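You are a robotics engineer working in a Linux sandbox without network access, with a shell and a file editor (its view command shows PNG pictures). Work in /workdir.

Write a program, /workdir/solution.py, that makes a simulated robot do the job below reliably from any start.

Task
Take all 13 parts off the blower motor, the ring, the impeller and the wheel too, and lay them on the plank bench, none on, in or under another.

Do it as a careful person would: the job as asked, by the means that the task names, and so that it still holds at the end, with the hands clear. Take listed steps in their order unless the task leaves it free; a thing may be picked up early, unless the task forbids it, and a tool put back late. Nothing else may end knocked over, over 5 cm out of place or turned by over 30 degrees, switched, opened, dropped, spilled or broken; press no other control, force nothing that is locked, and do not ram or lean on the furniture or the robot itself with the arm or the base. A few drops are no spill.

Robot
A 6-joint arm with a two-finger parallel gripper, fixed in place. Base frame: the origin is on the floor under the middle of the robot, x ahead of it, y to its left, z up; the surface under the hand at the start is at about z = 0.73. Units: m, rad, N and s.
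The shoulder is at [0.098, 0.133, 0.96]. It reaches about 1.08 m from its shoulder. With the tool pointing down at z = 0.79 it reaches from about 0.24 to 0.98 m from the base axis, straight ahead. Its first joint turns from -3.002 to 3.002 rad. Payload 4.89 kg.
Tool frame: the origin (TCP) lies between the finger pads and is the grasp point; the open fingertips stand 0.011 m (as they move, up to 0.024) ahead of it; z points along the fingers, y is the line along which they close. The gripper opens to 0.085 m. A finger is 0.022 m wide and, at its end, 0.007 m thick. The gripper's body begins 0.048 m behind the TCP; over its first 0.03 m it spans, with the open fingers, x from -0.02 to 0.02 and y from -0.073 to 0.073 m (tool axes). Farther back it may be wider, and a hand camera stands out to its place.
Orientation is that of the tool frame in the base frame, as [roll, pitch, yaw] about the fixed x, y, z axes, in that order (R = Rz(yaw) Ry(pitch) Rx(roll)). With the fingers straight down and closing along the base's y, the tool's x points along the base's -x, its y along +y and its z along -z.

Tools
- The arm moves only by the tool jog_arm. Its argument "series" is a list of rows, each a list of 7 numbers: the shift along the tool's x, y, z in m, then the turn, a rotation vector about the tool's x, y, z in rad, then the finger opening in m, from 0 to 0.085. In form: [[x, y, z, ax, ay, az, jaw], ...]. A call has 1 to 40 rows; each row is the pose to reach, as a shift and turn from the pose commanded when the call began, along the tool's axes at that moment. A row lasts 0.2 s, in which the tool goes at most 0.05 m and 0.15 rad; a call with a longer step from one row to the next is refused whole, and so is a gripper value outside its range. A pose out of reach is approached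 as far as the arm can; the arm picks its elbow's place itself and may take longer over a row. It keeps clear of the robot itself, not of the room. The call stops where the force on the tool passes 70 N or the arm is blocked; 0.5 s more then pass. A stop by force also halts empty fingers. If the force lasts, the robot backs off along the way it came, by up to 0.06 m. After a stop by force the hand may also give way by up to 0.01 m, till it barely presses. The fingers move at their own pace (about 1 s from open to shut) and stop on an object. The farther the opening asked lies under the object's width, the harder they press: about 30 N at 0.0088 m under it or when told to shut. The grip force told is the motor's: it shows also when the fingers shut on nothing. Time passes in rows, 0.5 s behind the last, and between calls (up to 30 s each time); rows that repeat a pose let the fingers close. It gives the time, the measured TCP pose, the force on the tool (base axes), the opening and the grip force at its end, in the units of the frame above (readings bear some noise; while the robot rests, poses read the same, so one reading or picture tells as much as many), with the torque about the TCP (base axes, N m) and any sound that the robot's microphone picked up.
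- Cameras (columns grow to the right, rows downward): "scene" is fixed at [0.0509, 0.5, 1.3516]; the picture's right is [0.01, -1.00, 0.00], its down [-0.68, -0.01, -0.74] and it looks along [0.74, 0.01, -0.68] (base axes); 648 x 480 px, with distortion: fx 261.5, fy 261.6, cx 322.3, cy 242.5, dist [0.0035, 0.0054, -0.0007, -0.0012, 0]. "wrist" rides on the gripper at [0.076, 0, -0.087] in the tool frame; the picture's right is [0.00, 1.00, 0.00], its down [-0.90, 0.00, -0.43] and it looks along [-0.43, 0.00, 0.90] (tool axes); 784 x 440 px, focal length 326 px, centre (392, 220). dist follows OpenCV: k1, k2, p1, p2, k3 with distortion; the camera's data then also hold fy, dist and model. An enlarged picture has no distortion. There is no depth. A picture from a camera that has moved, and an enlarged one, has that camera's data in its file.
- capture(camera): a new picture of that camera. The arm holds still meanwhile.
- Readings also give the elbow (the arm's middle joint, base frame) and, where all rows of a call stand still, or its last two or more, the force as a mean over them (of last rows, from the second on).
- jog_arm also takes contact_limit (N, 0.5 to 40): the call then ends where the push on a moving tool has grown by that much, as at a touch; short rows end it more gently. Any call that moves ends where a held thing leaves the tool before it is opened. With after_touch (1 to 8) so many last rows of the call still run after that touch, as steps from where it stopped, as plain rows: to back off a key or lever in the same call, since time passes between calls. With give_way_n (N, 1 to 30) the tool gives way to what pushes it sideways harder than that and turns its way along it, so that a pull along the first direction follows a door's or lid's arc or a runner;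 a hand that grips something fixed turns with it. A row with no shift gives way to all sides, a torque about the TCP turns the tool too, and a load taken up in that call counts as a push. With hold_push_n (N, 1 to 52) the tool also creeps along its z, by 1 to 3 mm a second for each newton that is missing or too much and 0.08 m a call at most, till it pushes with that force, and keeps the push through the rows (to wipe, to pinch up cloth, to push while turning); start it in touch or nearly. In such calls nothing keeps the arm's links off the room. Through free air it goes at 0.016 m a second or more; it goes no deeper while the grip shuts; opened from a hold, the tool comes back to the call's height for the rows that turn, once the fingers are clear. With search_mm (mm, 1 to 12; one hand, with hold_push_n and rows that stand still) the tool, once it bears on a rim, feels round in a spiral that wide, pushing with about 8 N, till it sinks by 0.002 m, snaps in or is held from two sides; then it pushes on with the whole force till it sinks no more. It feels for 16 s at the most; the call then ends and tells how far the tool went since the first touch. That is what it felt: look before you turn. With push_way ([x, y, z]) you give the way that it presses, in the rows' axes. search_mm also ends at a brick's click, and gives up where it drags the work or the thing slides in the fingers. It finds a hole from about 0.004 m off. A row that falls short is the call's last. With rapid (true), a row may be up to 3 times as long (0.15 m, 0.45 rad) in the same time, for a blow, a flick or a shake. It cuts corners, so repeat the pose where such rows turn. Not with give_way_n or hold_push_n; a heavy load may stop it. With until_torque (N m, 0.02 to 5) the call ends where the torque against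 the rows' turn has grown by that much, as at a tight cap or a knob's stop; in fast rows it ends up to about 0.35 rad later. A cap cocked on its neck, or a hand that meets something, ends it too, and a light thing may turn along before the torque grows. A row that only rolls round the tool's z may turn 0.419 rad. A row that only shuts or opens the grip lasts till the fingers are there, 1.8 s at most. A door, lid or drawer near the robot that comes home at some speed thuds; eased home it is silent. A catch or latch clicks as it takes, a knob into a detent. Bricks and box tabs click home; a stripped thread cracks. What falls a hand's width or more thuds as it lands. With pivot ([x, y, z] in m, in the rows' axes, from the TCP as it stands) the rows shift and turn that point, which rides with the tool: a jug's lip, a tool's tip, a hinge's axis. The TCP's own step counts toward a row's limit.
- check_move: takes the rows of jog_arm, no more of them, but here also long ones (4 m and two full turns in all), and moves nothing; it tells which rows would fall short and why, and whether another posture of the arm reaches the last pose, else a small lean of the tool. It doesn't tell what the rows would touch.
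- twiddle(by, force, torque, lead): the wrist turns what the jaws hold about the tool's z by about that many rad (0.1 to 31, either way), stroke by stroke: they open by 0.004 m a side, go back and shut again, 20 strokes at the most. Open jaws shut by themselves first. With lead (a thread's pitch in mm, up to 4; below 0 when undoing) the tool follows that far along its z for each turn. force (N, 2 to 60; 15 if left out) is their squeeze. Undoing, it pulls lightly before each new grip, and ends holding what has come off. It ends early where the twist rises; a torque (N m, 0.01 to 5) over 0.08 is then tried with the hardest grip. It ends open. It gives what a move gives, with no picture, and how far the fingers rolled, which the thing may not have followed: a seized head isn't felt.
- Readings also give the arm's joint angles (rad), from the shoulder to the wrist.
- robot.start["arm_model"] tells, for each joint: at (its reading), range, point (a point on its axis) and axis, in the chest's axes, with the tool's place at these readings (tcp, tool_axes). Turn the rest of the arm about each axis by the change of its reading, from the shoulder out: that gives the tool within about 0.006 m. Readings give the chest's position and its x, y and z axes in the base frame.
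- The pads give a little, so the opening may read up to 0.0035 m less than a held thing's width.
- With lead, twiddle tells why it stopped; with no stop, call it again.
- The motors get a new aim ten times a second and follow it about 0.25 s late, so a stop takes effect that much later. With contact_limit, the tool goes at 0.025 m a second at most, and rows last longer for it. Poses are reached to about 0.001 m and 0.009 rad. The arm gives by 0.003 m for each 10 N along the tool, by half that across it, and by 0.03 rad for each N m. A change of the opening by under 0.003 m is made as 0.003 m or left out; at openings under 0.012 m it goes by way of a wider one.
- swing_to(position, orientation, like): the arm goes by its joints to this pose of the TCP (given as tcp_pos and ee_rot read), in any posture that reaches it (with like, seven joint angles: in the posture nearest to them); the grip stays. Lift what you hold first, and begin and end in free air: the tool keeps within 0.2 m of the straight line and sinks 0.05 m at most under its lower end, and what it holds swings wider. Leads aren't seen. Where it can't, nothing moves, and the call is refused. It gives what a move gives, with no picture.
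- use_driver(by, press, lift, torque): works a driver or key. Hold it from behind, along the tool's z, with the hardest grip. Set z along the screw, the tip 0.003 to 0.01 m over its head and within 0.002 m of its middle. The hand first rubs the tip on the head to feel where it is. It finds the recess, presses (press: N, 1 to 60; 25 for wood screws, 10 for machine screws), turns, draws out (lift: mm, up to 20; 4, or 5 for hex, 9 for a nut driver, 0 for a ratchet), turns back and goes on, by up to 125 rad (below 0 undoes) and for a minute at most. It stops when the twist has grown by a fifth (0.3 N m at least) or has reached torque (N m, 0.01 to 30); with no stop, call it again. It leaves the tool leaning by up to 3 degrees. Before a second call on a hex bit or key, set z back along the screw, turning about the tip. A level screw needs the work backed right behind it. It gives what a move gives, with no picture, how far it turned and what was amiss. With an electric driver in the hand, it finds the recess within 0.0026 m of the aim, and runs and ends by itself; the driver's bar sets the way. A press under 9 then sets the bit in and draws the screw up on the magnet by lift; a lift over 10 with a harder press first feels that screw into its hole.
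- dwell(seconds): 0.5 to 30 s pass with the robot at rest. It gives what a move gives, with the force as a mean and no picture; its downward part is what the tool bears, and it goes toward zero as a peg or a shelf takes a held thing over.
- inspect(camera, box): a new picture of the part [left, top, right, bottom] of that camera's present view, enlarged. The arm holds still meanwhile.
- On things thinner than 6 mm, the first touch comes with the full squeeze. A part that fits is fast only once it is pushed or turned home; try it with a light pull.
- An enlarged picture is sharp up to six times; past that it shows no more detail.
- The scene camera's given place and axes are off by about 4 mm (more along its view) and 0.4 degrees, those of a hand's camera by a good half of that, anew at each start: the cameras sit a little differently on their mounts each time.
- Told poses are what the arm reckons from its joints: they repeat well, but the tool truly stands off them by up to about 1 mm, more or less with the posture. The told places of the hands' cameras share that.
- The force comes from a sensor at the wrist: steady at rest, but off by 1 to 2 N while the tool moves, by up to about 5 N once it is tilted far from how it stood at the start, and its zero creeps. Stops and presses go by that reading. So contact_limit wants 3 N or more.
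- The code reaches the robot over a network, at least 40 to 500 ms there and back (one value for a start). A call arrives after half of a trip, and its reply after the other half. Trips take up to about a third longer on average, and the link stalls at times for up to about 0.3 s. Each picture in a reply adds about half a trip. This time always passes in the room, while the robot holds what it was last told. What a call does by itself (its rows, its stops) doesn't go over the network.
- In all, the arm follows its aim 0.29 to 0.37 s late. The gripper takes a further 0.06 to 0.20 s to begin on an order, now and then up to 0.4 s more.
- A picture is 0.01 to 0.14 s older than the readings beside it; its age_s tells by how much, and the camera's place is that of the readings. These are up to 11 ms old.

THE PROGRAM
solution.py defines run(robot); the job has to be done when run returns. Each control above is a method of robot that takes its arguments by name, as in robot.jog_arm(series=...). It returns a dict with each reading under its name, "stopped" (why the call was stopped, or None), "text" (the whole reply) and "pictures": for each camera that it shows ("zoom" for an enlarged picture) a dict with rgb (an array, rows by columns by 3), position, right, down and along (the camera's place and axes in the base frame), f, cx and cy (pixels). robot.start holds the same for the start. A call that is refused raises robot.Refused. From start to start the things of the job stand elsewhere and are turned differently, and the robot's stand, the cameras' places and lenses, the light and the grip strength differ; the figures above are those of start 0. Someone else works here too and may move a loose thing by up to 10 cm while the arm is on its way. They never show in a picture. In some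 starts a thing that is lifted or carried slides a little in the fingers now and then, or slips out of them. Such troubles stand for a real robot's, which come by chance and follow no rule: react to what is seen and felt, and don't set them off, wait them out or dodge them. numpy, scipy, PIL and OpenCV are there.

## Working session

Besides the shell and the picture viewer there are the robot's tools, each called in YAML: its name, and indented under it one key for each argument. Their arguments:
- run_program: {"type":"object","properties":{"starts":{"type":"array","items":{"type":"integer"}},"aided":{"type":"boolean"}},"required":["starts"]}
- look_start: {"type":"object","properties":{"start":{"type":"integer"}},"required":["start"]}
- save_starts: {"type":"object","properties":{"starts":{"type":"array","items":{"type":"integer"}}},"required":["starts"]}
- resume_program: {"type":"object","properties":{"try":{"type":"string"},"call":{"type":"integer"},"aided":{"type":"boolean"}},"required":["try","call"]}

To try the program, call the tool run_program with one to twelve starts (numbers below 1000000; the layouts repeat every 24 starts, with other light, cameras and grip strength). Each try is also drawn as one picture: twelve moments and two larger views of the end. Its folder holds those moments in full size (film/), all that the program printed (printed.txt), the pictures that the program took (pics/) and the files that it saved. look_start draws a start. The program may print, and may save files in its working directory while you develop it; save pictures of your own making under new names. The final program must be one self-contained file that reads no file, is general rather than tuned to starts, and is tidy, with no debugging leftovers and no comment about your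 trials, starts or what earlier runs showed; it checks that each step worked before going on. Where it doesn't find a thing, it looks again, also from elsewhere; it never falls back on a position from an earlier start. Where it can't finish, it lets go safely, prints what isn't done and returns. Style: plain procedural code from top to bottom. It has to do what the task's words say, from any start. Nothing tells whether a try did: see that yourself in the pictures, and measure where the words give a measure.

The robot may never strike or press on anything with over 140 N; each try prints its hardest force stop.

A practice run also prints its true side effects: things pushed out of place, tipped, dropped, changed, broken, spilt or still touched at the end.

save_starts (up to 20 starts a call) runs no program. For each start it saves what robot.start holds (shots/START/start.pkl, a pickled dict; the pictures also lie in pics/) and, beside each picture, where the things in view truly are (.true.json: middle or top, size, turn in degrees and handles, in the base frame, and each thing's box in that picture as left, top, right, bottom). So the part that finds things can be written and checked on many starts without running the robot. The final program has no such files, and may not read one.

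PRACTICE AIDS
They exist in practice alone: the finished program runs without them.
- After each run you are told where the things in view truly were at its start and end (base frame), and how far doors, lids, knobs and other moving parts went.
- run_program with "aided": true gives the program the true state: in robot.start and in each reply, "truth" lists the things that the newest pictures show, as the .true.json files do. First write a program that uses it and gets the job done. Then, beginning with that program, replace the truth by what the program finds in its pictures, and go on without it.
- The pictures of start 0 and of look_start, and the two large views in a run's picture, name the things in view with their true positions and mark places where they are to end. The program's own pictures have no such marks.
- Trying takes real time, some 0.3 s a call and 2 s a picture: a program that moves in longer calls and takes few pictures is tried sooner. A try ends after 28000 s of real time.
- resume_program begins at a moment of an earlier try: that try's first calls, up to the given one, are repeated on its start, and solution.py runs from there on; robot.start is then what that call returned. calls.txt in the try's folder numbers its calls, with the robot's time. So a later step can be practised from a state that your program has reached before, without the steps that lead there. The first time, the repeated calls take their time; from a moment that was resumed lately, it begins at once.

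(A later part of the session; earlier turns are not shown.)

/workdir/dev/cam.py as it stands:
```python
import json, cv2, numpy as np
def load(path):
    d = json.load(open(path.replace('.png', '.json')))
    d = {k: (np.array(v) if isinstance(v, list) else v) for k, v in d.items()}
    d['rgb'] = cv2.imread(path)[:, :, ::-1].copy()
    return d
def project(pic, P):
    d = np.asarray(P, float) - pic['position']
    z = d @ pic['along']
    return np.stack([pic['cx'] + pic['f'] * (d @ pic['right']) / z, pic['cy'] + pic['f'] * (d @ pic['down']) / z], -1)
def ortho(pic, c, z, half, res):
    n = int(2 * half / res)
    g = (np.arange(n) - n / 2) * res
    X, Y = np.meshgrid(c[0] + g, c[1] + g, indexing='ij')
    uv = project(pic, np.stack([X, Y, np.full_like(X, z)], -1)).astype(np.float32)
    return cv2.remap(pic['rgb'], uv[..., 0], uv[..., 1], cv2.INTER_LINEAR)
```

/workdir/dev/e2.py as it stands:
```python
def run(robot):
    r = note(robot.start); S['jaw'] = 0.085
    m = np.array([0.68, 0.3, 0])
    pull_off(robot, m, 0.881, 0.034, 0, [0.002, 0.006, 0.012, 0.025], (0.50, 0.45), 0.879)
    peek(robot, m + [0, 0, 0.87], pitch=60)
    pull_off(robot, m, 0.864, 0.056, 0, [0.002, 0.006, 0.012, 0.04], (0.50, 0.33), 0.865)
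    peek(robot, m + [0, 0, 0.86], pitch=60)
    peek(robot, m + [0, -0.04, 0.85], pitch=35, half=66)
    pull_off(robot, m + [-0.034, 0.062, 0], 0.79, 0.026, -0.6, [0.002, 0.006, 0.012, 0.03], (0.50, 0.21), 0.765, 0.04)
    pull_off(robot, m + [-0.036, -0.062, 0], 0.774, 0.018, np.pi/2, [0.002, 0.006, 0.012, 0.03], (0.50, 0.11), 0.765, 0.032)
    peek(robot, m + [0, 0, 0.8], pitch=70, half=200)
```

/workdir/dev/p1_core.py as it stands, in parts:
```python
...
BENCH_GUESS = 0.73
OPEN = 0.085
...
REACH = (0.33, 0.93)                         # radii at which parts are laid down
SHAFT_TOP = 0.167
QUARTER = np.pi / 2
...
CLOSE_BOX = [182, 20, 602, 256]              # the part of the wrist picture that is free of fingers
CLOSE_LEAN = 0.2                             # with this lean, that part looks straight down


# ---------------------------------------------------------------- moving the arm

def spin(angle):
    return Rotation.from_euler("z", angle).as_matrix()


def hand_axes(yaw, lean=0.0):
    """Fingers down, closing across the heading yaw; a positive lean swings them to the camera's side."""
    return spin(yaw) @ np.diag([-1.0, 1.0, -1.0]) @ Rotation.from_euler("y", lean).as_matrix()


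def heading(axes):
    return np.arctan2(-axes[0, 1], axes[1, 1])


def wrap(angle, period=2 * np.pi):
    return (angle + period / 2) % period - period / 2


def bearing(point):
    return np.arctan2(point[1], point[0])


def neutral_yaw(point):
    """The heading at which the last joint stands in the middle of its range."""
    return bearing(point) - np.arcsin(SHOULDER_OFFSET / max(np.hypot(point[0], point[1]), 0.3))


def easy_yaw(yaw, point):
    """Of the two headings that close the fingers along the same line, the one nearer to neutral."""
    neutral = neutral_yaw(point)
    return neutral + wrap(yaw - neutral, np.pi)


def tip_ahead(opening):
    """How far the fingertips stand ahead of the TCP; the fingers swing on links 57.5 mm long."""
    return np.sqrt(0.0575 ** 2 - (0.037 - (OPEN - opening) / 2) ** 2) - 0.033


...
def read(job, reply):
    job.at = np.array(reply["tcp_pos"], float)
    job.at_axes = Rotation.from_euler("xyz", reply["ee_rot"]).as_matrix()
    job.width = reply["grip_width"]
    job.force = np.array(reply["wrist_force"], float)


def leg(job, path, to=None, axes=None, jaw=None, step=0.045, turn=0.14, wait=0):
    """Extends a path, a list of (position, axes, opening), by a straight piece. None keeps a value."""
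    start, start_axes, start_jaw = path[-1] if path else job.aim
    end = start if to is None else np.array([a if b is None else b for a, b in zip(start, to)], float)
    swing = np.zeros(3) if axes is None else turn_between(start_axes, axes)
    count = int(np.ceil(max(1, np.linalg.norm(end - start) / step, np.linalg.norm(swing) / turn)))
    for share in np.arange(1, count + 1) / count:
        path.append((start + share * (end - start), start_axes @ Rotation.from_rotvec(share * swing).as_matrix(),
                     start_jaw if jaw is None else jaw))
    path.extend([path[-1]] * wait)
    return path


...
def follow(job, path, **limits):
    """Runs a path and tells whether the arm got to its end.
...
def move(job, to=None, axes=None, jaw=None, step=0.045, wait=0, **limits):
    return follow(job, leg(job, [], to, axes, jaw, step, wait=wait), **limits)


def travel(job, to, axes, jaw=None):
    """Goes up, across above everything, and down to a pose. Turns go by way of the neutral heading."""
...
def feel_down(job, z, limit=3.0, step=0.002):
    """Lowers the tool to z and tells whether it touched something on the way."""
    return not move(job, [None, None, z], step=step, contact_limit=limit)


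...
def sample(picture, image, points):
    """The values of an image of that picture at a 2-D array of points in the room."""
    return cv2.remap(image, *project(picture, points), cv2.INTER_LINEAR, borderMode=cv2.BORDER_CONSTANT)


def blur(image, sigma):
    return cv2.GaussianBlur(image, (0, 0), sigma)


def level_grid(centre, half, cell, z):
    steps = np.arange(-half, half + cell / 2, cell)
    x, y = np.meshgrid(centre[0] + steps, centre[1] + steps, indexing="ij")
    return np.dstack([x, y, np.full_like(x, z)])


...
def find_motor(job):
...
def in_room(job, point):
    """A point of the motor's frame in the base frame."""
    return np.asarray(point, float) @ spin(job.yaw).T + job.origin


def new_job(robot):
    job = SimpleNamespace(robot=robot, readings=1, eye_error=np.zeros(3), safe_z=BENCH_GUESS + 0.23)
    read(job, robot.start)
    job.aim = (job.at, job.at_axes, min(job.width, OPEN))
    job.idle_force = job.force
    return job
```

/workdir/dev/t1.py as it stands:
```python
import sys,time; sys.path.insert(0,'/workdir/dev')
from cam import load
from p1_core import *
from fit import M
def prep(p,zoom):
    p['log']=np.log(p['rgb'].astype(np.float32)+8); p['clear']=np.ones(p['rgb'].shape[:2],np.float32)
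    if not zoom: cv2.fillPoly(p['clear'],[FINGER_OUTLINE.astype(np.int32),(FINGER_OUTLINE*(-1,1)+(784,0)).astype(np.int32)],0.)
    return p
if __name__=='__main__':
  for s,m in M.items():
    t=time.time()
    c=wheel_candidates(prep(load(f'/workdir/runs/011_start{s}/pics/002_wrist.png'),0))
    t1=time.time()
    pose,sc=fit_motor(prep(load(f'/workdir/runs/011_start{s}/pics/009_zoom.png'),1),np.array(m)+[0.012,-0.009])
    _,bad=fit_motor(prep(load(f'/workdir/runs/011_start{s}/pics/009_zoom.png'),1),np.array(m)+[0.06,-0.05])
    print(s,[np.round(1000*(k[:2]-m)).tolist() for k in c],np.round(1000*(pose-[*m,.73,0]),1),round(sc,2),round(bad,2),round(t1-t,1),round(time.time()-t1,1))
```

View /workdir/pics/a.png

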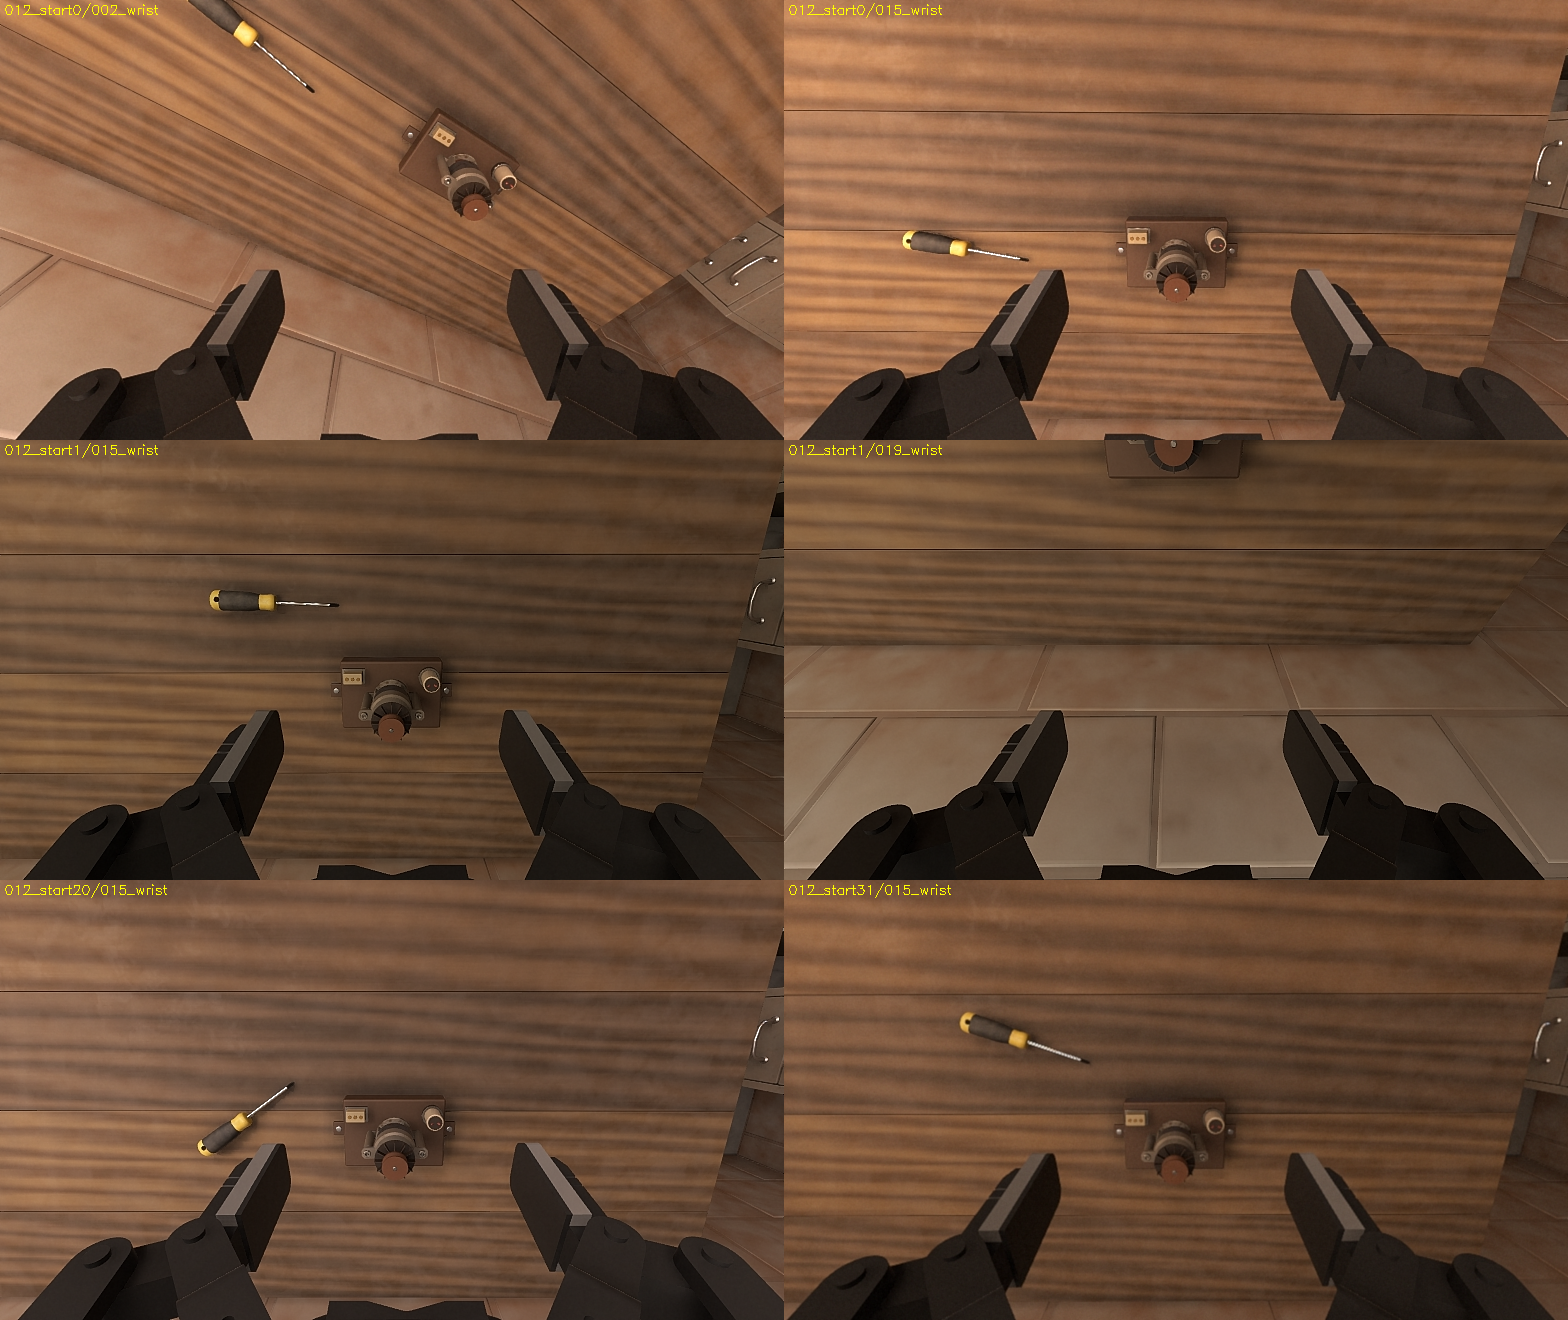

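```bash
cd /workdir; grep -n "pull_off" dev/e3.py dev/e4.py dev/e2.py; grep -E "^(grip|touch)" runs/005_start9/printed.txt runs/009_start9/printed.txt runs/010_start9/printed.txt | cut -c1-200; grep -E "^(turn|pull|out)" runs/009_start9/printed.txt | cut -c1-170 | sed -n '1,6p;20,28p'
cat > dev/t3.py <<'EOF'
import sys,glob,re; sys.path.insert(0,'/workdir/dev')
from t1 import *
out=[]
for s in (0,1,13,14,15,20,21,31):
    f=sorted(glob.glob(f'/workdir/runs/012_start{s}/pics/*wrist.png'))[-3]
    m=np.array(re.search(r'origin \[(.*?)\]',open(f'/workdir/runs/012_start{s}/printed.txt').read()).group(1).split(),float)
    p=prep(load(f),0)
    g=level_grid(m+(-0.1,0,0),0.5,0.002,m[2])
    L=sample(p,blur(p['log'],0.8),g); seen=sample(p,p['clear'],g)>0.99
    r=np.hypot(*(g-m)[...,:2].transpose(2,0,1))
    v=L[seen&(r>0.12)&(r<0.35)]
    keep=np.ones(len(v),bool)
    for k in range(3):
        mu=v[keep].mean(0); W=np.linalg.cholesky(np.linalg.inv(np.cov(v[keep].T)+1e-5*np.eye(3)))
        keep=np.linalg.norm((v-mu)@W,axis=1)<3.5
    d=np.linalg.norm((L-mu)@W,axis=2)
    im=np.uint8(np.clip(np.exp(L)-8,0,255))[...,::-1].copy()
    im[(d>4)&seen]=(0,255,0); im[(d>6)&seen]=(255,0,0); im[~seen]=60
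    out.append(im[80:380])
cv2.imwrite('/workdir/pics/a.png',np.vstack([np.hstack(out[i:i+2]) for i in range(0,8,2)]))
EOF
python dev/t3.py
```

```text
dev/e2.py:4:    pull_off(robot, m, 0.881, 0.034, 0, [0.002, 0.006, 0.012, 0.025], (0.50, 0.45), 0.879)
dev/e2.py:6:    pull_off(robot, m, 0.864, 0.056, 0, [0.002, 0.006, 0.012, 0.04], (0.50, 0.33), 0.865)
dev/e2.py:9:    pull_off(robot, m + [-0.034, 0.062, 0], 0.79, 0.026, -0.6, [0.002, 0.006, 0.012, 0.03], (0.50, 0.21), 0.765, 0.04)
dev/e2.py:10:    pull_off(robot, m + [-0.036, -0.062, 0], 0.774, 0.018, np.pi/2, [0.002, 0.006, 0.012, 0.03], (0.50, 0.11), 0.765, 0.032)
runs/005_start9/printed.txt:grip t 6.9 p [0.68, 0.2998, 0.904] rot [3.142, 0.002, 3.142] F [0.1, 0.0, 0.5] T [0.01, 0.03, 0.03] w 0.034 gf 25.7 stop None
runs/005_start9/printed.txt:touch t 19.2 p [0.5002, 0.4509, 0.7661] rot [3.138, 0.002, 3.141] F [0.2, 0.1, 1.1] T [0.0, -0.03, 0.03] w 0.034 gf 25.3 stop stopped in row 3: the force on the tool change
runs/005_start9/printed.txt:grip t 34.7 p [0.68, 0.3002, 0.8844] rot [3.14, 0.0, 3.141] F [0.0, -0.2, 0.2] T [0.03, 0.02, 0.03] w 0.056 gf 25.8 stop None
runs/005_start9/printed.txt:touch t 48.4 p [0.4994, 0.33, 0.7499] rot [3.142, 0.0, -3.142] F [-0.3, 0.0, 0.8] T [0.0, -0.05, 0.01] w 0.056 gf 25.8 stop stopped in row 7: the force on the tool changed 
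runs/005_start9/printed.txt:grip t 68.2 p [0.6465, 0.3619, 0.8143] rot [3.14, -0.003, 2.539] F [0.7, 1.2, 0.7] T [0.02, -0.03, 0.01] w 0.0256 gf 25.7 stop None
runs/005_start9/printed.txt:touch t 81.3 p [0.5003, 0.2089, 0.7834] rot [-3.14, -0.002, 2.541] F [0.2, 0.5, 0.8] T [-0.1, 0.01, 0.03] w 0.0256 gf 25.5 stop stopped in row 5: the force on the tool chan
runs/005_start9/printed.txt:grip t 93.8 p [0.6442, 0.2374, 0.7982] rot [3.14, -0.002, -1.567] F [-0.1, 0.3, 0.2] T [-0.05, 0.04, 0.03] w 0.018 gf 26.4 stop None
runs/005_start9/printed.txt:touch t 107.5 p [0.5004, 0.1095, 0.7631] rot [-3.138, -0.003, -1.571] F [-0.3, 0.1, 0.4] T [-0.02, -0.03, 0.02] w 0.018 gf 25.7 stop stopped in row 8: the force on the tool
runs/009_start9/printed.txt:touch ear t 425.4 p [0.6804, 0.2602, 0.8702] e [ 0.1 -0.4 -0.1] [ 0.  0. -0.] F [-0.2, 0.2, 0.9] T [-0.05, -0.04, 0.03] w 0.0164 gf 0.0 stopped in row 15: the force on the 
runs/009_start9/printed.txt:touch t 462.7 p [0.5797, 0.169, 0.7654] e [-0.3 -0.8  0.1] [-4.  2. -0.] F [0.0, 0.1, 0.8] T [-0.03, 0.01, 0.02] w 0.0104 gf 25.9 stopped in row 7: the force on the tool ch
runs/009_start9/printed.txt:touch ear t 477.8 p [0.6799, 0.3398, 0.8701] e [-0.2  0.3 -0.3] [-0.  3.  5.] F [0.0, 0.2, 1.0] T [-0.02, 0.02, 0.03] w 0.0164 gf 0.1 stopped in row 16: the force on the to
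runs/009_start9/printed.txt:touch t 514.1 p [0.5803, 0.4501, 0.7655] e [ 0.1 -0.1 -0.1] [-4.  2. -4.] F [0.0, 0.0, 0.4] T [-0.02, 0.01, 0.03] w 0.0104 gf 26.0 stopped in row 7: the force on the tool c
runs/009_start9/printed.txt:grip t 528.1 p [0.6805, 0.3005, 0.8489] e [0.5 0.5 2.4] [ 0. -4.  2.] F [-1.9, -1.0, 5.9] T [0.09, -0.06, 0.05] w 0.062 gf 25.5  
runs/009_start9/printed.txt:touch t 548.5 p [0.6798, 0.5005, 0.754] e [-0.1  0.3  0.1] [ 3.  2. -0.] F [-0.1, -0.2, 0.6] T [0.04, -0.04, 0.04] w 0.062 gf 25.3 stopped in row 12: the force on the tool 
runs/010_start9/printed.txt:grip t 569.6 p [0.6803, 0.3004, 0.8504] e [0.1 0.2 0.2] [ 1. -0. -2.] F [0.4, -0.2, 0.3] T [-0.01, 0.07, 0.0] w 0.0524 gf 25.9  
runs/010_start9/printed.txt:touch t 589.1 p [0.8002, 0.4501, 0.7552] e [0.1 0.5 0.4] [-1.  1.  6.] F [-0.1, 0.1, 0.7] T [0.0, 0.0, 0.02] w 0.0524 gf 25.6 stopped in row 13: the force on the tool chang
runs/010_start9/printed.txt:grip t 603.3 p [0.6796, 0.3005, 0.857] e [-0.4  0.4 -0.2] [-2. -5. -3.] F [0.2, -0.2, 0.9] T [0.02, -0.02, 0.02] w 0.022 gf 25.4  
runs/010_start9/printed.txt:touch t 621.5 p [0.8001, 0.3505, 0.7542] e [-0.1  0.3 -0.1] [ 2.  2. -4.] F [-0.4, -0.3, 0.5] T [0.04, -0.05, 0.02] w 0.022 gf 25.5 stopped in row 11: the force on the tool
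runs/010_start9/printed.txt:grip t 635.6 p [0.6735, 0.3001, 0.8674] e [-0.1  0.1 -0.2] [-3. -1.  1.] F [-1.3, -0.9, 1.2] T [0.12, 0.01, 0.07] w 0.0076 gf 26.2  
runs/010_start9/printed.txt:touch t 661.0 p [0.5004, 0.6, 0.757] e [-0.2 -0.7 -0.1] [ 1. -4.  2.] F [-0.4, 2.4, -1.6] T [-0.23, -0.22, 0.22] w 0.0076 gf 26.0 stopped in row 17: the force on the tool c
runs/010_start9/printed.txt:grip t 680.8 p [0.6802, 0.2998, 0.8201] e [ 0.2 -0.2  0.6] [ 1. -1. -0.] F [0.2, 0.0, 0.6] T [0.0, 0.03, 0.02] w 0.058 gf 25.5  
runs/010_start9/printed.txt:touch t 712.2 p [0.7999, 0.2003, 0.7936] e [-0.6  0.   0.3] [-2. -1. -0.] F [0.6, 0.3, 1.1] T [-0.03, 0.05, 0.01] w 0.0 gf 21.0 stopped in row 38: the force on the tool cha
turn t 431.9 p [0.6802, 0.2609, 0.8757] e [ 0.2  0.4 -0. ] [-0.  0.  2.] F [-0.3, -0.1, 0.0] T [0.01, -0.04, 0.0] w 0.0104 gf 25.8  
pull t 434.0 p [0.6802, 0.2609, 0.8757] e [ 0.2  0.4 -2.5] [-1.  1.  1.] F [-0.4, -0.2, -6.3] T [0.01, -0.05, 0.02] w 0.0104 gf 25.4  
turn t 443.4 p [0.68, 0.2606, 0.876] e [ 0.   0.1 -0.2] [ 2.  1. -3.] F [-0.2, 0.1, 0.0] T [-0.01, 0.0, 0.01] w 0.0104 gf 25.9  
pull t 445.6 p [0.6798, 0.2606, 0.8788] e [-0.2  0.1  0.1] [ 2.  1. -4.] F [0.0, 0.5, 0.0] T [-0.06, 0.01, -0.01] w 0.0104 gf 25.4  
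out t 447.4 p [0.6797, 0.2606, 0.8808] e [-0.3  0.1  0.1] [ 1.  1. -3.] F [-0.1, 0.3, -0.4] T [-0.04, 0.01, 0.0] w 0.0104 gf 25.9  
out t 449.1 p [0.6798, 0.2605, 0.8846] e [-0.2  0.  -0.1] [ 1.  1. -3.] F [-0.3, 0.2, -0.7] T [-0.03, -0.03, -0.01] w 0.0104 gf 25.8  
```

View /workdir/pics/a.png

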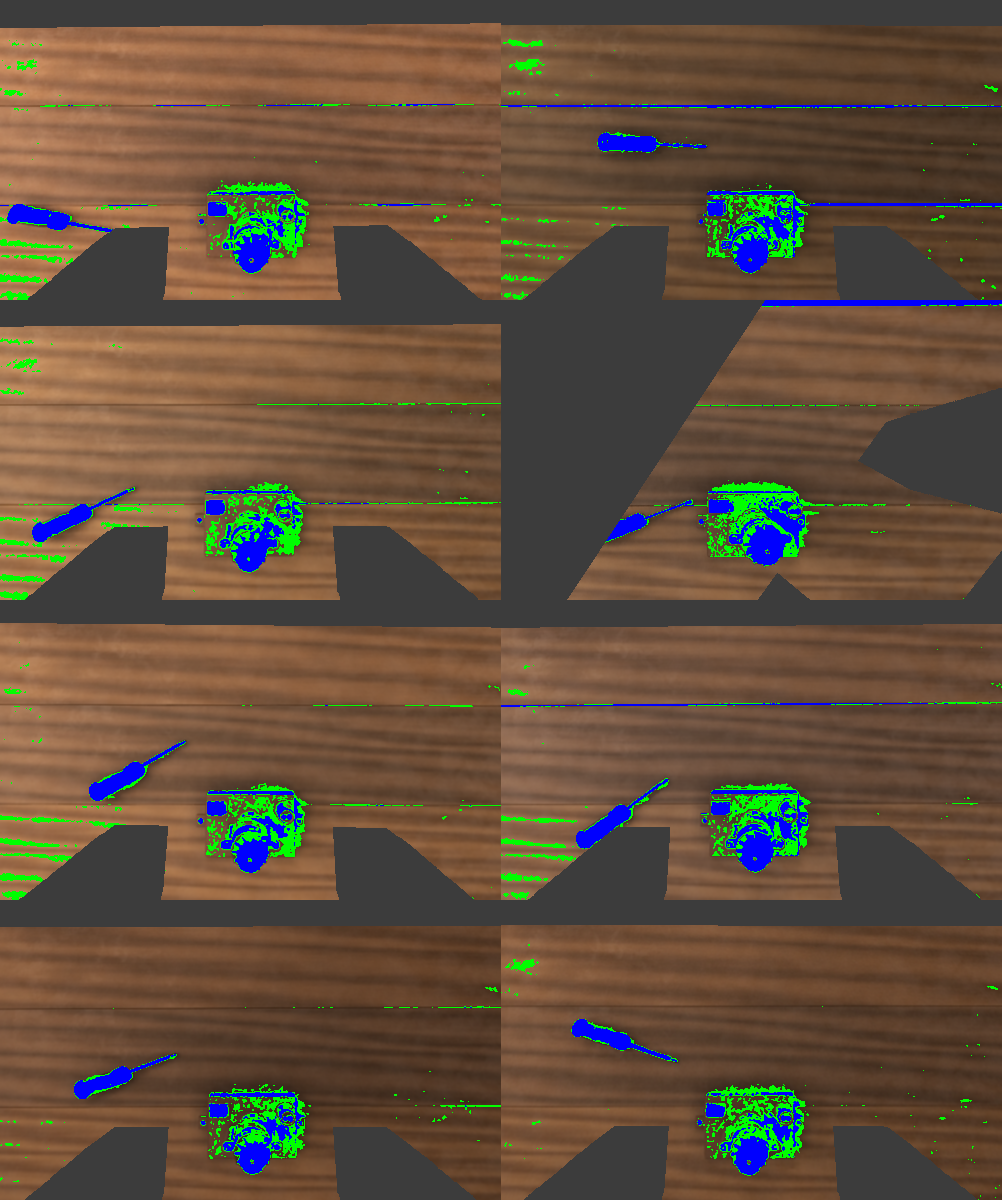

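```bash
cd /workdir; cat > dev/p2_bench.py <<'EOF'


# ---------------------------------------------------------------- watching the bench

def bench_view(job, lean):
    """The bench as seen from a fixed place in front of the motor, mapped onto job.grid."""
    eye = in_room(job, (-0.19, 0, 0.55))
    eye[:2] *= min(1.0, 0.72 / np.hypot(eye[0], eye[1]))
    picture = look_from(job, eye, hand_axes(job.yaw, lean))
    without_gaps = cv2.morphologyEx(blur(picture["log"], 0.8), cv2.MORPH_CLOSE, np.ones((4, 4), np.uint8))
    return SimpleNamespace(picture=picture, seen=sample(picture, picture["clear"], job.grid) > 0.99,
                           colour=sample(picture, blur(picture["log"], 1.0), job.grid),
                           smooth=sample(picture, without_gaps, job.grid))


def without_specks(mask, least):
    labels, _ = ndimage.label(mask, np.ones((3, 3)))
    return mask & (np.bincount(labels.ravel())[labels] >= least)


def not_wood(job, view):
    """Where the colour is far from that of most of the bench round the motor."""
    distance = np.linalg.norm(job.grid - job.origin, axis=2)
    colours = view.smooth[view.seen & (distance > 0.12) & (distance < 0.35)]
    usual = np.ones(len(colours), bool)
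    for _ in range(5):
        mean = colours[usual].mean(0)
        whiten = np.linalg.cholesky(np.linalg.inv(np.cov(colours[usual].T) + 1e-5 * np.eye(3)))
        usual = np.linalg.norm((colours - mean) @ whiten, axis=1) < 3.5
    return without_specks(view.seen & (np.linalg.norm((view.smooth - mean) @ whiten, axis=2) > 7), 12)


def changes(before, after):
    """Where two views from the same place differ."""
    seen = before.seen & after.seen
    change = after.colour - before.colour
    change -= np.median(change[seen], axis=0)
    light = change.mean(-1)
    size = np.sqrt(light ** 2 + 4 * ((change - light[..., None]) ** 2).sum(-1))
    mask = seen & (size > max(0.2, 6 * np.median(size[seen])))
    return without_specks(ndimage.binary_fill_holes(ndimage.binary_closing(mask, iterations=2)), 5)


def distance_to(mask):
    return ndimage.distance_transform_edt(~mask) * CELL


def cell_values(job, image, points):
    """The values of a map of the bench at points in the room."""
    cells = np.int32(np.round((np.asarray(points)[..., :2] - job.grid[0, 0, :2]) / CELL))
    cells = np.clip(cells, 0, len(image) - 1)
    return image[cells[..., 0], cells[..., 1]]


def map_bench(job):
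    """Takes the views of the empty bench that later ones are compared with."""
    job.grid = level_grid(job.origin, 0.6, CELL, job.origin[2])
    x, y, _ = np.moveaxis(in_motor(job, job.grid), -1, 0)
    job.under_motor = (np.abs(x) < 0.062) & (np.abs(y) < 0.1)
    job.empty_rear = bench_view(job, REAR_LEAN)
    job.empty = job.view = bench_view(job, FRONT_LEAN)
    job.foreign = not_wood(job, job.empty) & (distance_to(job.under_motor) > 0.01)
    job.taken = job.foreign


def survey(job):
    """Looks at the bench again, notes what is taken, and gives the places where something new lies."""
    before, job.view = job.view, bench_view(job, FRONT_LEAN)
    job.taken = job.foreign | changes(job.empty, job.view)
    return changes(before, job.view) & job.taken


def choose_spot(job, radius, discs, yaws, taken):
    """A free place and heading for a part, and whether it can be carried there low over the bench.

    discs (along the heading, across it, radius) is the room that the part and the hand need.
    Far places are filled first, so the way to the others stays open.
    """
    room = distance_to(taken | job.under_motor)
    inside = distance_to(~job.empty.seen | job.foreign)
    spots = job.grid[::5, ::5].reshape(-1, 3)
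    gate = in_room(job, GATE)
    away = np.linalg.norm(spots - gate, axis=1)
    usable = ((away < 0.34) & (in_motor(job, spots)[:, 0] < 0) & (cell_values(job, inside, spots) > radius + 0.045)
              & (np.linalg.norm(spots - job.origin, axis=1) > 0.19))
    spots, away = spots[usable], away[usable]
    lanes = gate + np.linspace(0, 1, 35)[:, None, None] * (spots - gate)
    open_lane = cell_values(job, distance_to(taken & ~job.under_motor), lanes).min(0) > radius + 0.015
    best, best_score = None, -np.inf
    for yaw in yaws:
        centres = [spots + spin(yaw) @ (along, across, 0) for along, across, _ in discs]
        spare = np.min([cell_values(job, room, centre) - disc[2] for centre, disc in zip(centres, discs)], axis=0)
        reach = np.linalg.norm(np.array(centres)[..., :2], axis=2)
        on_bench = np.min([cell_values(job, inside, centre) for centre in centres], axis=0) > 0.02
        score = np.where((reach.min(0) > REACH[0]) & (reach.max(0) < REACH[1]) & on_bench & (spare > -0.02),
                         away + open_lane + 100 * np.minimum(spare, 0), -np.inf)
        if len(score) and score.max() > best_score + 0.01:
            index = np.argmax(score)
            best, best_score = SimpleNamespace(at=spots[index], yaw=yaw, low=open_lane[index]), score[index]
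    return best


def covered(job, spot, discs):
    """The cells of the bench under discs laid out at a spot."""
    return np.any([np.linalg.norm(job.grid - spot.at - spin(spot.yaw) @ (along, across, 0), axis=2) < radius
                   for along, across, radius in discs], axis=0)


def plan_spot(job, grasp):
    """The place for what the grasp takes. The rotor needs the most room, so a place is kept for it."""
    taken = job.taken | job.filled
    if ROTOR in job.seated:
        spot = choose_spot(job, 0.02, ROTOR_ROOM, [job.yaw], taken)
        if grasp.lean:
            return spot
        if spot:
            taken = taken | covered(job, spot, [(along, 0, 0.02) for along in np.arange(-0.08, 0.1, 0.02)])
    side = grasp.opening / 2 + 0.015
    discs = [(0, 0, grasp.radius + GAP), (0, side, 0.025), (0, -side, 0.025)]
    yaws = [easy_yaw(grasp.yaw + turn, job.origin) for turn in (0, QUARTER, QUARTER / 2, -QUARTER / 2)]
    return choose_spot(job, grasp.radius, discs, yaws, taken)
EOF
python - <<'EOF'
s=open('/workdir/dev/p1_core.py').read()
s=s.replace('''CLOSE_LEAN = 0.2                             # with this lean, that part looks straight down
''','''CLOSE_LEAN = 0.2                             # with this lean, that part looks straight down
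FRONT_LEAN, REAR_LEAN = 0.2, -0.25           # leans for the views of the bench before and behind the motor

CELL = 0.002                                 # of the maps of the bench
GAP = 0.04                                   # left between parts on the bench
SLACK = 0.016                                # a held part may slide this far without catching on anything
GATE = (-0.13, 0.0, 0.0)                     # parts leave the motor by this place
ROTOR_ROOM = [(-0.06, 0, 0.055), (0, 0, 0.05), (0.06, 0, 0.05), (0.12, 0, 0.02)]
ROTOR_LEAN = -0.7                            # the hand's lean that lets it lay the rotor on its side


def part(name, place, foot, top, radius, clear, tips, width, opening, yaw=QUARTER):
    """A part in its seat, the height that its foot has to pass, and how the fingers take it."""
    return SimpleNamespace(name=name, place=place, foot=foot, top=top, radius=radius, clear=clear,
                           tips=tips, width=width, opening=opening, yaw=yaw)


WHEEL = part("belt wheel", (0, 0), 0.149, 0.165, 0.017, SHAFT_TOP, 0.151, 0.034, 0.05)
IMPELLER = part("impeller", (0, 0), 0.135, 0.149, 0.028, SHAFT_TOP, 0.132, 0.056, 0.072)
SCREWS = [part(f"{side} bell screw", (0, y), 0.105, 0.12, 0.0055, 0.116, 0.1167, 0.0104, 0.016)
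          for side, y in (("right", -0.0393), ("left", 0.0393))]
BELL = part("end bell", (0, 0), 0.095, 0.127, 0.048, SHAFT_TOP, 0.102, 0.062, 0.078)
COPPER_RING = part("copper wire ring", (0, 0), 0.095, 0.108, 0.0265, SHAFT_TOP, 0.0995, 0.0524, 0.068)
BEARING = part("shaft bearing", (0, 0), 0.107, 0.114, 0.011, SHAFT_TOP, 0.103, 0.022, 0.036)
ROTOR = part("rotor", (0, 0), 0.047, SHAFT_TOP, 0.016, 0.095, 0.13, 0.0076, 0.03, 0.0)
STATOR = part("stator", (0, 0), 0.055, 0.095, 0.029, 0.061, 0.064, 0.058, 0.076)
BURNT_RING = part("burnt wire ring", (0, 0), 0.041, 0.054, 0.0235, 0.061, 0.043, 0.047, 0.062)
SLEEVE = part("bronze sleeve", (0, 0), 0.041, 0.061, 0.009, 0.055, 0.049, 0.018, 0.032)
CAPACITOR = part("capacitor", (-0.034, 0.062), 0.035, 0.079, 0.013, 0.044, 0.053, 0.0256, 0.04, -0.9)
CONNECTOR = part("connector block", (-0.036, -0.062), 0.035, 0.057, 0.018, 0.044, 0.0445, 0.018, 0.032)
PARTS = [WHEEL, IMPELLER, *SCREWS, BELL, COPPER_RING, BEARING, ROTOR, STATOR, BURNT_RING, SLEEVE, CAPACITOR,
         CONNECTOR]
''')
s=s.replace('''def new_job(robot):''','''def in_motor(job, point):
    return (np.asarray(point, float) - job.origin) @ spin(job.yaw)


def new_job(robot):''')
s=s.replace("safe_z=BENCH_GUESS + 0.23)","safe_z=BENCH_GUESS + 0.23,\n                          seated=list(PARTS), filled=False)")
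open('/workdir/dev/p1_core.py','w').write(s)
EOF
cat > dev/t4.py <<'EOF'
import sys,glob,re,time; sys.path.insert(0,'/workdir/dev')
from t1 import prep, load
exec(open('/workdir/dev/p1_core.py').read()+open('/workdir/dev/p2_bench.py').read())
out=[]
for s,mo in ((0,None),(1,None),(13,None),(15,None),(20,None),(21,None),(31,None),(31,(0.73,0.55))):
    f=sorted(glob.glob(f'/workdir/runs/012_start{s}/pics/*wrist.png'))[-3]
    m=np.array(re.search(r'origin \[(.*?)\]',open(f'/workdir/runs/012_start{s}/printed.txt').read()).group(1).split(),float)
    p=prep(load(f),0)
    if mo: d=np.array([*mo,m[2]])-m; m=m+d; p['position']=p['position']+d
    look_from=lambda *a: p
    job=SimpleNamespace(origin=m,yaw=0.0,seated=list(PARTS),filled=False)
    map_bench(job)
    im=np.uint8(np.clip(np.exp(job.view.colour)-8,0,255))[...,::-1].copy(); im[job.foreign]=(255,0,0); im[~job.view.seen]=60
    t=time.time()
    for k,pt in enumerate(PARTS):
        g=SimpleNamespace(lean=ROTOR_LEAN if pt is ROTOR else 0,opening=pt.opening,radius=pt.radius,yaw=pt.yaw)
        sp=plan_spot(job,g); job.seated.remove(pt)
        if sp is None: print(s,'no spot',pt.name); continue
        c=covered(job,sp,[(a,0,0.016) for a in np.arange(-0.07,0.03,0.01)] if pt is ROTOR else [(0,0,pt.radius)])
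        job.filled=job.filled|c; im[c]=(0,200,0) if sp.low else (0,0,255)
        ij=(sp.at-job.grid[0,0])[:2]/CELL
        cv2.putText(im,str(k+1),(int(ij[1])-5,int(ij[0])+4),0,0.45,(255,255,255),1)
    print(s,round(time.time()-t,1))
    out.append(im[80:380,60:540])
cv2.imwrite('/workdir/pics/a.png',np.vstack([np.hstack(out[i:i+2]) for i in range(0,8,2)]))
EOF
python dev/t4.py
```

```text
0 1.7
1 1.6
13 1.6
15 1.5
20 1.5
21 1.5
31 1.6
31 1.5
```

View /workdir/pics/a.png

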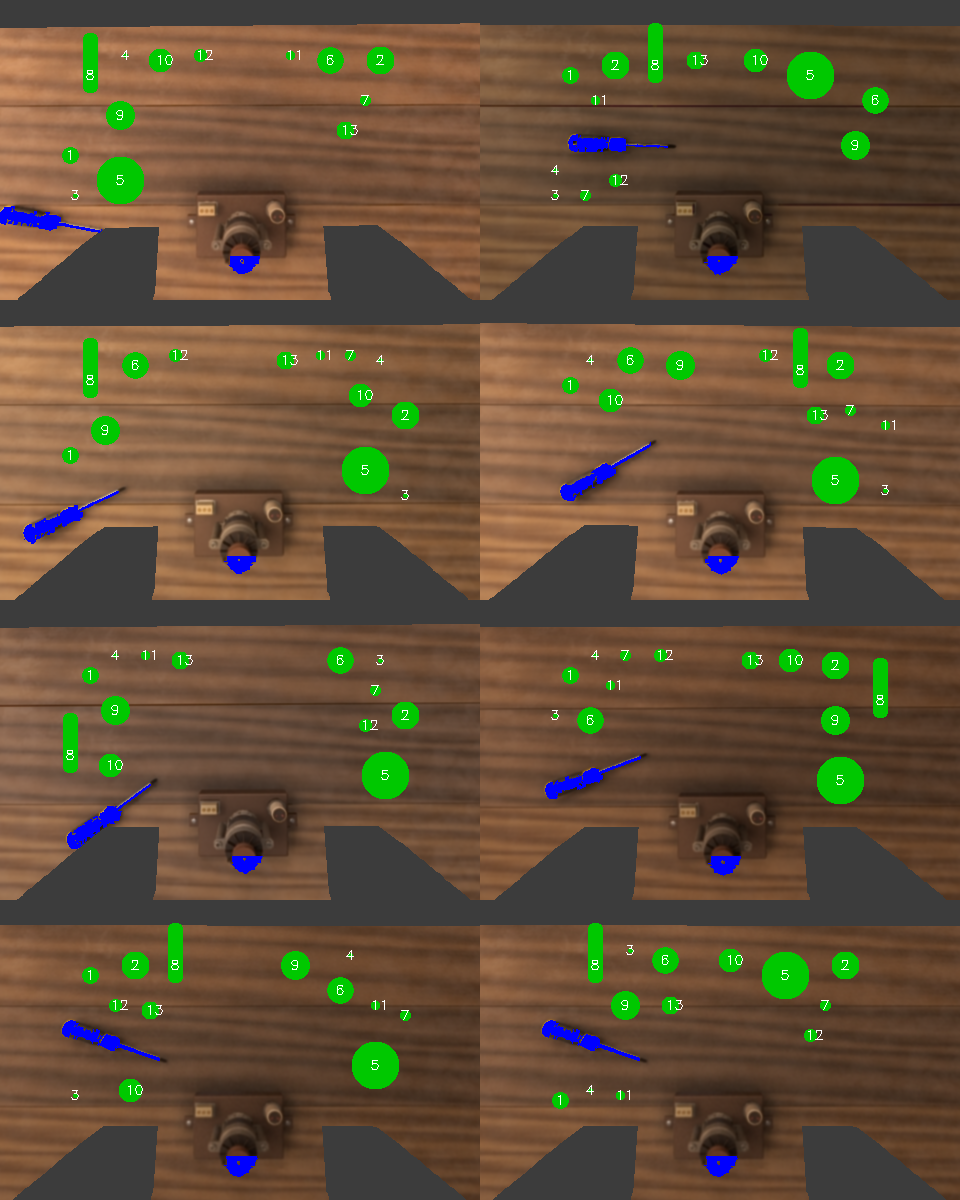

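```bash
cd /workdir; python - <<'EOF'
s=open('/workdir/dev/p2_bench.py').read()
s=s.replace('''    usable = ((away < 0.34) & (in_motor(job, spots)[:, 0] < 0) & (cell_values(job, inside, spots) > radius + 0.045)
              & (np.linalg.norm(spots - job.origin, axis=1) > 0.19))
''','''    usable = (away < 0.38) & (in_motor(job, spots)[:, 0] < 0) & (np.linalg.norm(spots - job.origin, axis=1) > 0.19)
''')
s=s.replace('''        on_bench = np.min([cell_values(job, inside, centre) for centre in centres], axis=0) > 0.02
''','''        on_bench = cell_values(job, inside, centres[0]) > max(discs[0][2], 0.06)
''')
s=s.replace("away + open_lane + 100 * np.minimum(spare, 0), -np.inf)","open_lane - np.abs(away - 0.29) + 100 * np.minimum(spare, 0), -np.inf)")
s=s.replace('''    discs (along the heading, across it, radius) is the room that the part and the hand need.
''','''    discs (along the heading, across it, radius) is the room that the part and then the hand need.
''')
open('/workdir/dev/p2_bench.py','w').write(s)
EOF
cat > dev/p3_take.py <<'EOF'


# ---------------------------------------------------------------- taking a part off and laying it down

def seat_grasp(job, piece):
    """How to take a part from its seat. drop is the TCP's height above the part's foot."""
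    tips = in_room(job, (*piece.place, piece.tips))
    lean = ROTOR_LEAN if piece is ROTOR else 0.0
    yaw = job.yaw if piece is ROTOR else easy_yaw(job.yaw + piece.yaw, tips)
    at = tips - hand_axes(yaw, lean)[:, 2] * (0.01 if piece is ROTOR else tip_ahead(piece.width))
    return SimpleNamespace(at=at, yaw=yaw, lean=lean, opening=piece.opening, width=piece.width, radius=piece.radius,
                           above=at[2] + piece.top - piece.tips + 0.008, drop=at[2] - job.origin[2] - piece.foot,
                           clear=job.origin[2] + piece.clear)


def back_off(job, opening):
    """Opens the fingers and draws the hand straight up."""
    path = leg(job, [], jaw=min(opening, OPEN), wait=1)
    leg(job, path, [None, None, job.aim[0][2] + 0.03], step=0.01)
    follow(job, leg(job, path, [None, None, max(job.safe_z, path[-1][0][2])]))


def reach_down(job, grasp, yaw):
    """Brings the open fingers round the part, and tells whether nothing was in their way."""
    if not travel(job, [grasp.at[0], grasp.at[1], grasp.above], hand_axes(yaw, grasp.lean), grasp.opening):
        return False
    if feel_down(job, grasp.at[2], step=0.004):
        move(job, job.at + (0, 0, 0.0007))
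    return job.at[2] < grasp.at[2] + 0.003


def take_hold(job, grasp):
    return (reach_down(job, grasp, grasp.yaw) and move(job, jaw=0.0)
            and 0.5 * grasp.width < job.width < grasp.width + 0.006)


def undo_screw(job, grasp):
    """Turns a screw out with the fingertips, and ends holding it once a light pull shows it free.

    The strokes are short so that the hand stays clear of the shaft.
    """
    back, forth = hand_axes(grasp.yaw - STROKE), hand_axes(grasp.yaw + STROKE)
    if not reach_down(job, grasp, grasp.yaw - STROKE):
        return False
    height = job.aim[0][2]
    for strokes in [18] + [2] * 15:
        path = []
        for _ in range(strokes):
            leg(job, path, [None, None, height])
            leg(job, path, jaw=grasp.opening)
            leg(job, path, axes=back, turn=0.4, wait=1)
            leg(job, path, jaw=0.0)
            leg(job, path, axes=forth, turn=0.4, wait=1)
        if not follow(job, path) or abs(job.width - grasp.width) > 0.003:
            return False
        slack_force = job.force[2]
        move(job, [None, None, height + 0.002], step=0.001, wait=3)
        if slack_force - job.force[2] < 2.0:
            grasp.yaw += STROKE
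            return True
    return False


def still_held(job, grasp):
    move(job, wait=4)
    return job.width > 0.5 * grasp.width


def carry(job, grasp, spot):
    """Draws the held part clear, watching the force, and takes it low over the bench to above its spot."""
    if not move(job, [None, None, grasp.clear + SLACK + grasp.drop], step=0.01, contact_limit=12):
        return False
    path = []
    if cell_values(job, distance_to(job.under_motor), job.at) < grasp.radius + 0.03:
        leg(job, path, [*in_room(job, GATE)[:2], None], step=0.03)
    height = job.origin[2] + (0.009 if spot.low else 0.05) + SLACK
    leg(job, path, [None, None, height + grasp.drop], step=0.03)
    if grasp.lean:
        leg(job, path, [*spot.at[:2], height + 0.035], hand_axes(spot.yaw, grasp.lean + QUARTER), step=0.03)
    else:
        leg(job, path, [*spot.at[:2], None], hand_axes(spot.yaw), step=0.03)
    return follow(job, leg(job, path, wait=1)) and job.width > 0.5 * grasp.width


def set_down(job, grasp):
    """Lowers the held part till it touches, and tells whether that was at the bench's height."""
    resting = job.origin[2] + (grasp.radius + 0.01 if grasp.lean else grasp.drop)
    touched = feel_down(job, resting - 0.015, limit=4.0)
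    return touched and job.at[2] < resting + SLACK + 0.006 and still_held(job, grasp)


def move_to_bench(job, grasp, spot):
    """Takes the held part to its spot and lets go. Tells whether it got there in the fingers."""
    laid = carry(job, grasp, spot) and set_down(job, grasp)
    if not laid and still_held(job, grasp):
        feel_down(job, job.origin[2] + tip_ahead(job.width), limit=4.0)
    back_off(job, job.width + 0.014)
    return laid
EOF
cat > dev/p4_scan.py <<'EOF'


# ---------------------------------------------------------------- parts that have slipped out

def scan_pictures(job, centre):
    eye = np.array([centre[0], centre[1], job.origin[2] + 0.36])
    axes = hand_axes(job.yaw, CLOSE_LEAN)
    return [look_from(job, eye + spin(job.yaw) @ (x, y, 0), axes, CLOSE_BOX)
            for x, y in ((0, 0), (0.04, 0), (0, 0.04), (-0.04, 0), (0, -0.04))]
EOF
cat > dev/p5_run.py <<'EOF'


def run(robot):
    job = new_job(robot)
    if not find_motor(job):
        print("The motor was not found; no part is off.")
        return
    map_bench(job)
    for piece in PARTS:
        grasp = seat_grasp(job, piece)
        spot = plan_spot(job, grasp)
        held = undo_screw(job, grasp) if piece in SCREWS else take_hold(job, grasp)
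        if not held:
            back_off(job, grasp.opening)
            print("NOT HELD", piece.name)
            scan_pictures(job, job.origin)
            return
        laid = move_to_bench(job, grasp, spot)
        fresh = survey(job)
        print("PART", piece.name, laid, spot.at.round(3), spot.low, fresh.sum(), cell_values(job, distance_to(fresh), spot.at).round(3))
        job.seated.remove(piece)
        if not laid or SCAN_ALL:
            scan_pictures(job, job.origin)
        if not laid and not (fresh & (distance_to(job.under_motor) > 0.03)).sum() > 10:
            return
        job.filled = job.filled | covered(job, spot, [(0, 0, grasp.radius)])
EOF
sed -i 's|^ROTOR_LEAN = .*|&\nSTROKE = 0.75                                # the fingers turn a screw from this angle on one side to the other|' dev/p1_core.py
cat > dev/log.py <<'EOF'


# ---- dev logging
_run = run
_read = read
T = [0.0]
def read(job, reply):
    _read(job, reply)
    T[0] = reply.get("time_s", 0)
    if reply.get("stopped") or "out of reach" in reply.get("text", "") or "hud" in reply.get("text", ""):
        print("  %.0f stop" % T[0], np.round(job.at, 4), job.width, np.round(job.force, 1), (reply.get("stopped") or "")[8:75], "OOR" if "out of reach" in reply["text"] else "", "THUD" if "hud" in reply["text"] else "")
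def _wrap(name):
    f = globals()[name]
    def g(job, *a, **k):
        r = f(job, *a, **k)
        print("%.0f" % T[0], name, r if isinstance(r, (bool, np.bool_)) else "", np.round(job.at, 4), job.width, np.round(job.force, 1))
        return r
    globals()[name] = g
for _n in ("find_motor", "take_hold", "undo_screw", "carry", "set_down"):
    _wrap(_n)
EOF
cat dev/p1_core.py dev/p2_bench.py dev/p3_take.py dev/p4_scan.py dev/p5_run.py dev/log.py > solution.py; echo "SCAN_ALL = True" >> solution.py; python -c "import solution"
```

```text
(no output)
```

run_program:
  starts: [14]

```text
start 14: the program ran to its end; ended at 211 s after 76 calls; force stops 0; side effects: none; picture: runs/013_start14/film.png
truly, at the start (base frame, m): plank bench top [0.7, 0.06, 0.73], turned -90.0 degrees; burnt wire ring middle [0.73, 0.55, 0.777], turned -90.0 degrees; round stator middle [0.73, 0.55, 0.805], turned -90.0 degrees; aluminium end bell middle [0.73, 0.55, 0.841], turned -90.0 degrees; black impeller middle [0.73, 0.55, 0.872], turned -90.0 degrees; rusty belt wheel middle [0.73, 0.55, 0.887], turned -90.0 degrees; old white capacitor middle [0.696, 0.612, 0.787], turned -90.0 degrees; beige connector block middle [0.694, 0.488, 0.776], turned -90.0 degrees
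truly, at the end (base frame, m): plank bench top [0.7, 0.06, 0.73], turned -90.0 degrees; burnt wire ring middle [0.73, 0.55, 0.777], turned -90.0 degrees; round stator middle [0.73, 0.55, 0.805], turned -90.0 degrees; cage rotor middle [0.73, 0.55, 0.837], turned -90.0 degrees; aluminium end bell middle [0.73, 0.55, 0.841], turned -90.0 degrees; bell screw middle [0.73, 0.589, 0.842], turned -90.0 degrees; bell screw middle [0.73, 0.51, 0.847], turned 12.0 degrees; black impeller middle [0.39, 0.751, 0.737], turned -99.0 degrees; rusty belt wheel middle [0.395, 0.355, 0.738], turned -93.0 degrees; old white capacitor middle [0.696, 0.612, 0.787], turned -90.0 degrees; beige connector block middle [0.694, 0.488, 0.776], turned -90.0 degrees; cross screwdriver middle [0.724, 0.339, 0.745], turned 111.0 degrees
  13 stop [0.7062 0.5766 0.9994] 0.0853 [ 0.2 -1.   0.1]  OOR 
  21 stop [0.7289 0.5507 0.9207] 0.0 [-0.7 -0.6  1.9] in row 20: the force on the tool changed by as much as was asked; t  
21 find_motor True [0.7289 0.5507 0.9207] 0.0 [-0.7 -0.6  1.9]
38 take_hold True [0.7291 0.5506 0.9038] 0.034 [-0.8 -0.9  1.1]
  46 stop [0.389  0.3513 0.7797] 0.0 [-0.2  0.1  0.5] in row 23: the held thing left the tool; the commanded pose is now   
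46 carry False [0.389  0.3513 0.7797] 0.0 [-0.2  0.1  0.5]
PART belt wheel False [0.389 0.351 0.729] True 1190 0.0
  58 stop [0.6405 0.5266 1.1106] 0.0853 [-0.6  0.1  1. ]  OOR 
  60 stop [0.6479 0.5263 1.1033] 0.0853 [-1.   0.3  1. ]  OOR 
  61 stop [0.6531 0.5287 1.0966] 0.0853 [-0.9 -0.6  1. ]  OOR 
  63 stop [0.66   0.5294 1.0871] 0.0853 [-1.   0.1  0.9]  OOR 
  65 stop [0.667 0.528 1.08 ] 0.0853 [-0.6  0.4  1. ]  OOR 
75 take_hold True [0.7288 0.5509 0.8815] 0.056 [-0.3 -0.1  2.9]
84 carry True [0.3893 0.7514 0.7708] 0.0552 [-0.3 -0.7  0.5]
  88 stop [0.3894 0.7517 0.7499] 0.0552 [-0.8  0.6  1.8] in row 14: the force on the tool changed by as much as was asked; t  
90 set_down True [0.3894 0.7517 0.7499] 0.0552 [-1.1  0.4  1.4]
PART impeller True [0.389 0.751 0.729] True 2114 0.0
  100 stop [0.6414 0.5267 1.1101] 0.0853 [-1.3 -0.1  0.4]  OOR 
  102 stop [0.6488 0.5266 1.1026] 0.0853 [-0.2  0.1  0.6]  OOR 
  104 stop [0.654  0.5287 1.0963] 0.0853 [-1.2  0.   1.4]  OOR 
  106 stop [0.6607 0.5294 1.086 ] 0.0853 [-1.  -0.5  1.3]  OOR 
  107 stop [0.6676 0.5281 1.0797] 0.0853 [-1.6 -0.2  1.2]  OOR 
187 undo_screw True [0.7299 0.5106 0.8709] 0.0108 [ 2.8 -0.7 -0.7]
  189 stop [0.7299 0.5106 0.8709] 0.0108 [-0.1 -0.6  1.1] in row 2: the force on the tool changed by as much as was asked; th  
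189 carry False [0.7299 0.5106 0.8709] 0.0108 [-0.1 -0.6  1.1]
  192 stop [0.7299 0.5106 0.8709] 0.0108 [ 0.1 -0.5  1.7] in row 3: the force on the tool changed by as much as was asked; th  
PART right bell screw False [0.449 0.301 0.729] True 16 0.3
  203 stop [0.6415 0.5262 1.1095] 0.0853 [-1.1  0.1  0.4]  OOR 
  205 stop [0.6486 0.5266 1.1024] 0.0853 [-1.2  0.   0.6]  OOR 
  207 stop [0.6546 0.5282 1.096 ] 0.0853 [-0.3 -0.9  1. ]  OOR 
  208 stop [0.6616 0.5294 1.0848] 0.0853 [-0.5 -0.2  0.9]  OOR 
  210 stop [0.6685 0.528  1.0784] 0.0853 [-0.4 -0.7  1.5]  OOR
```

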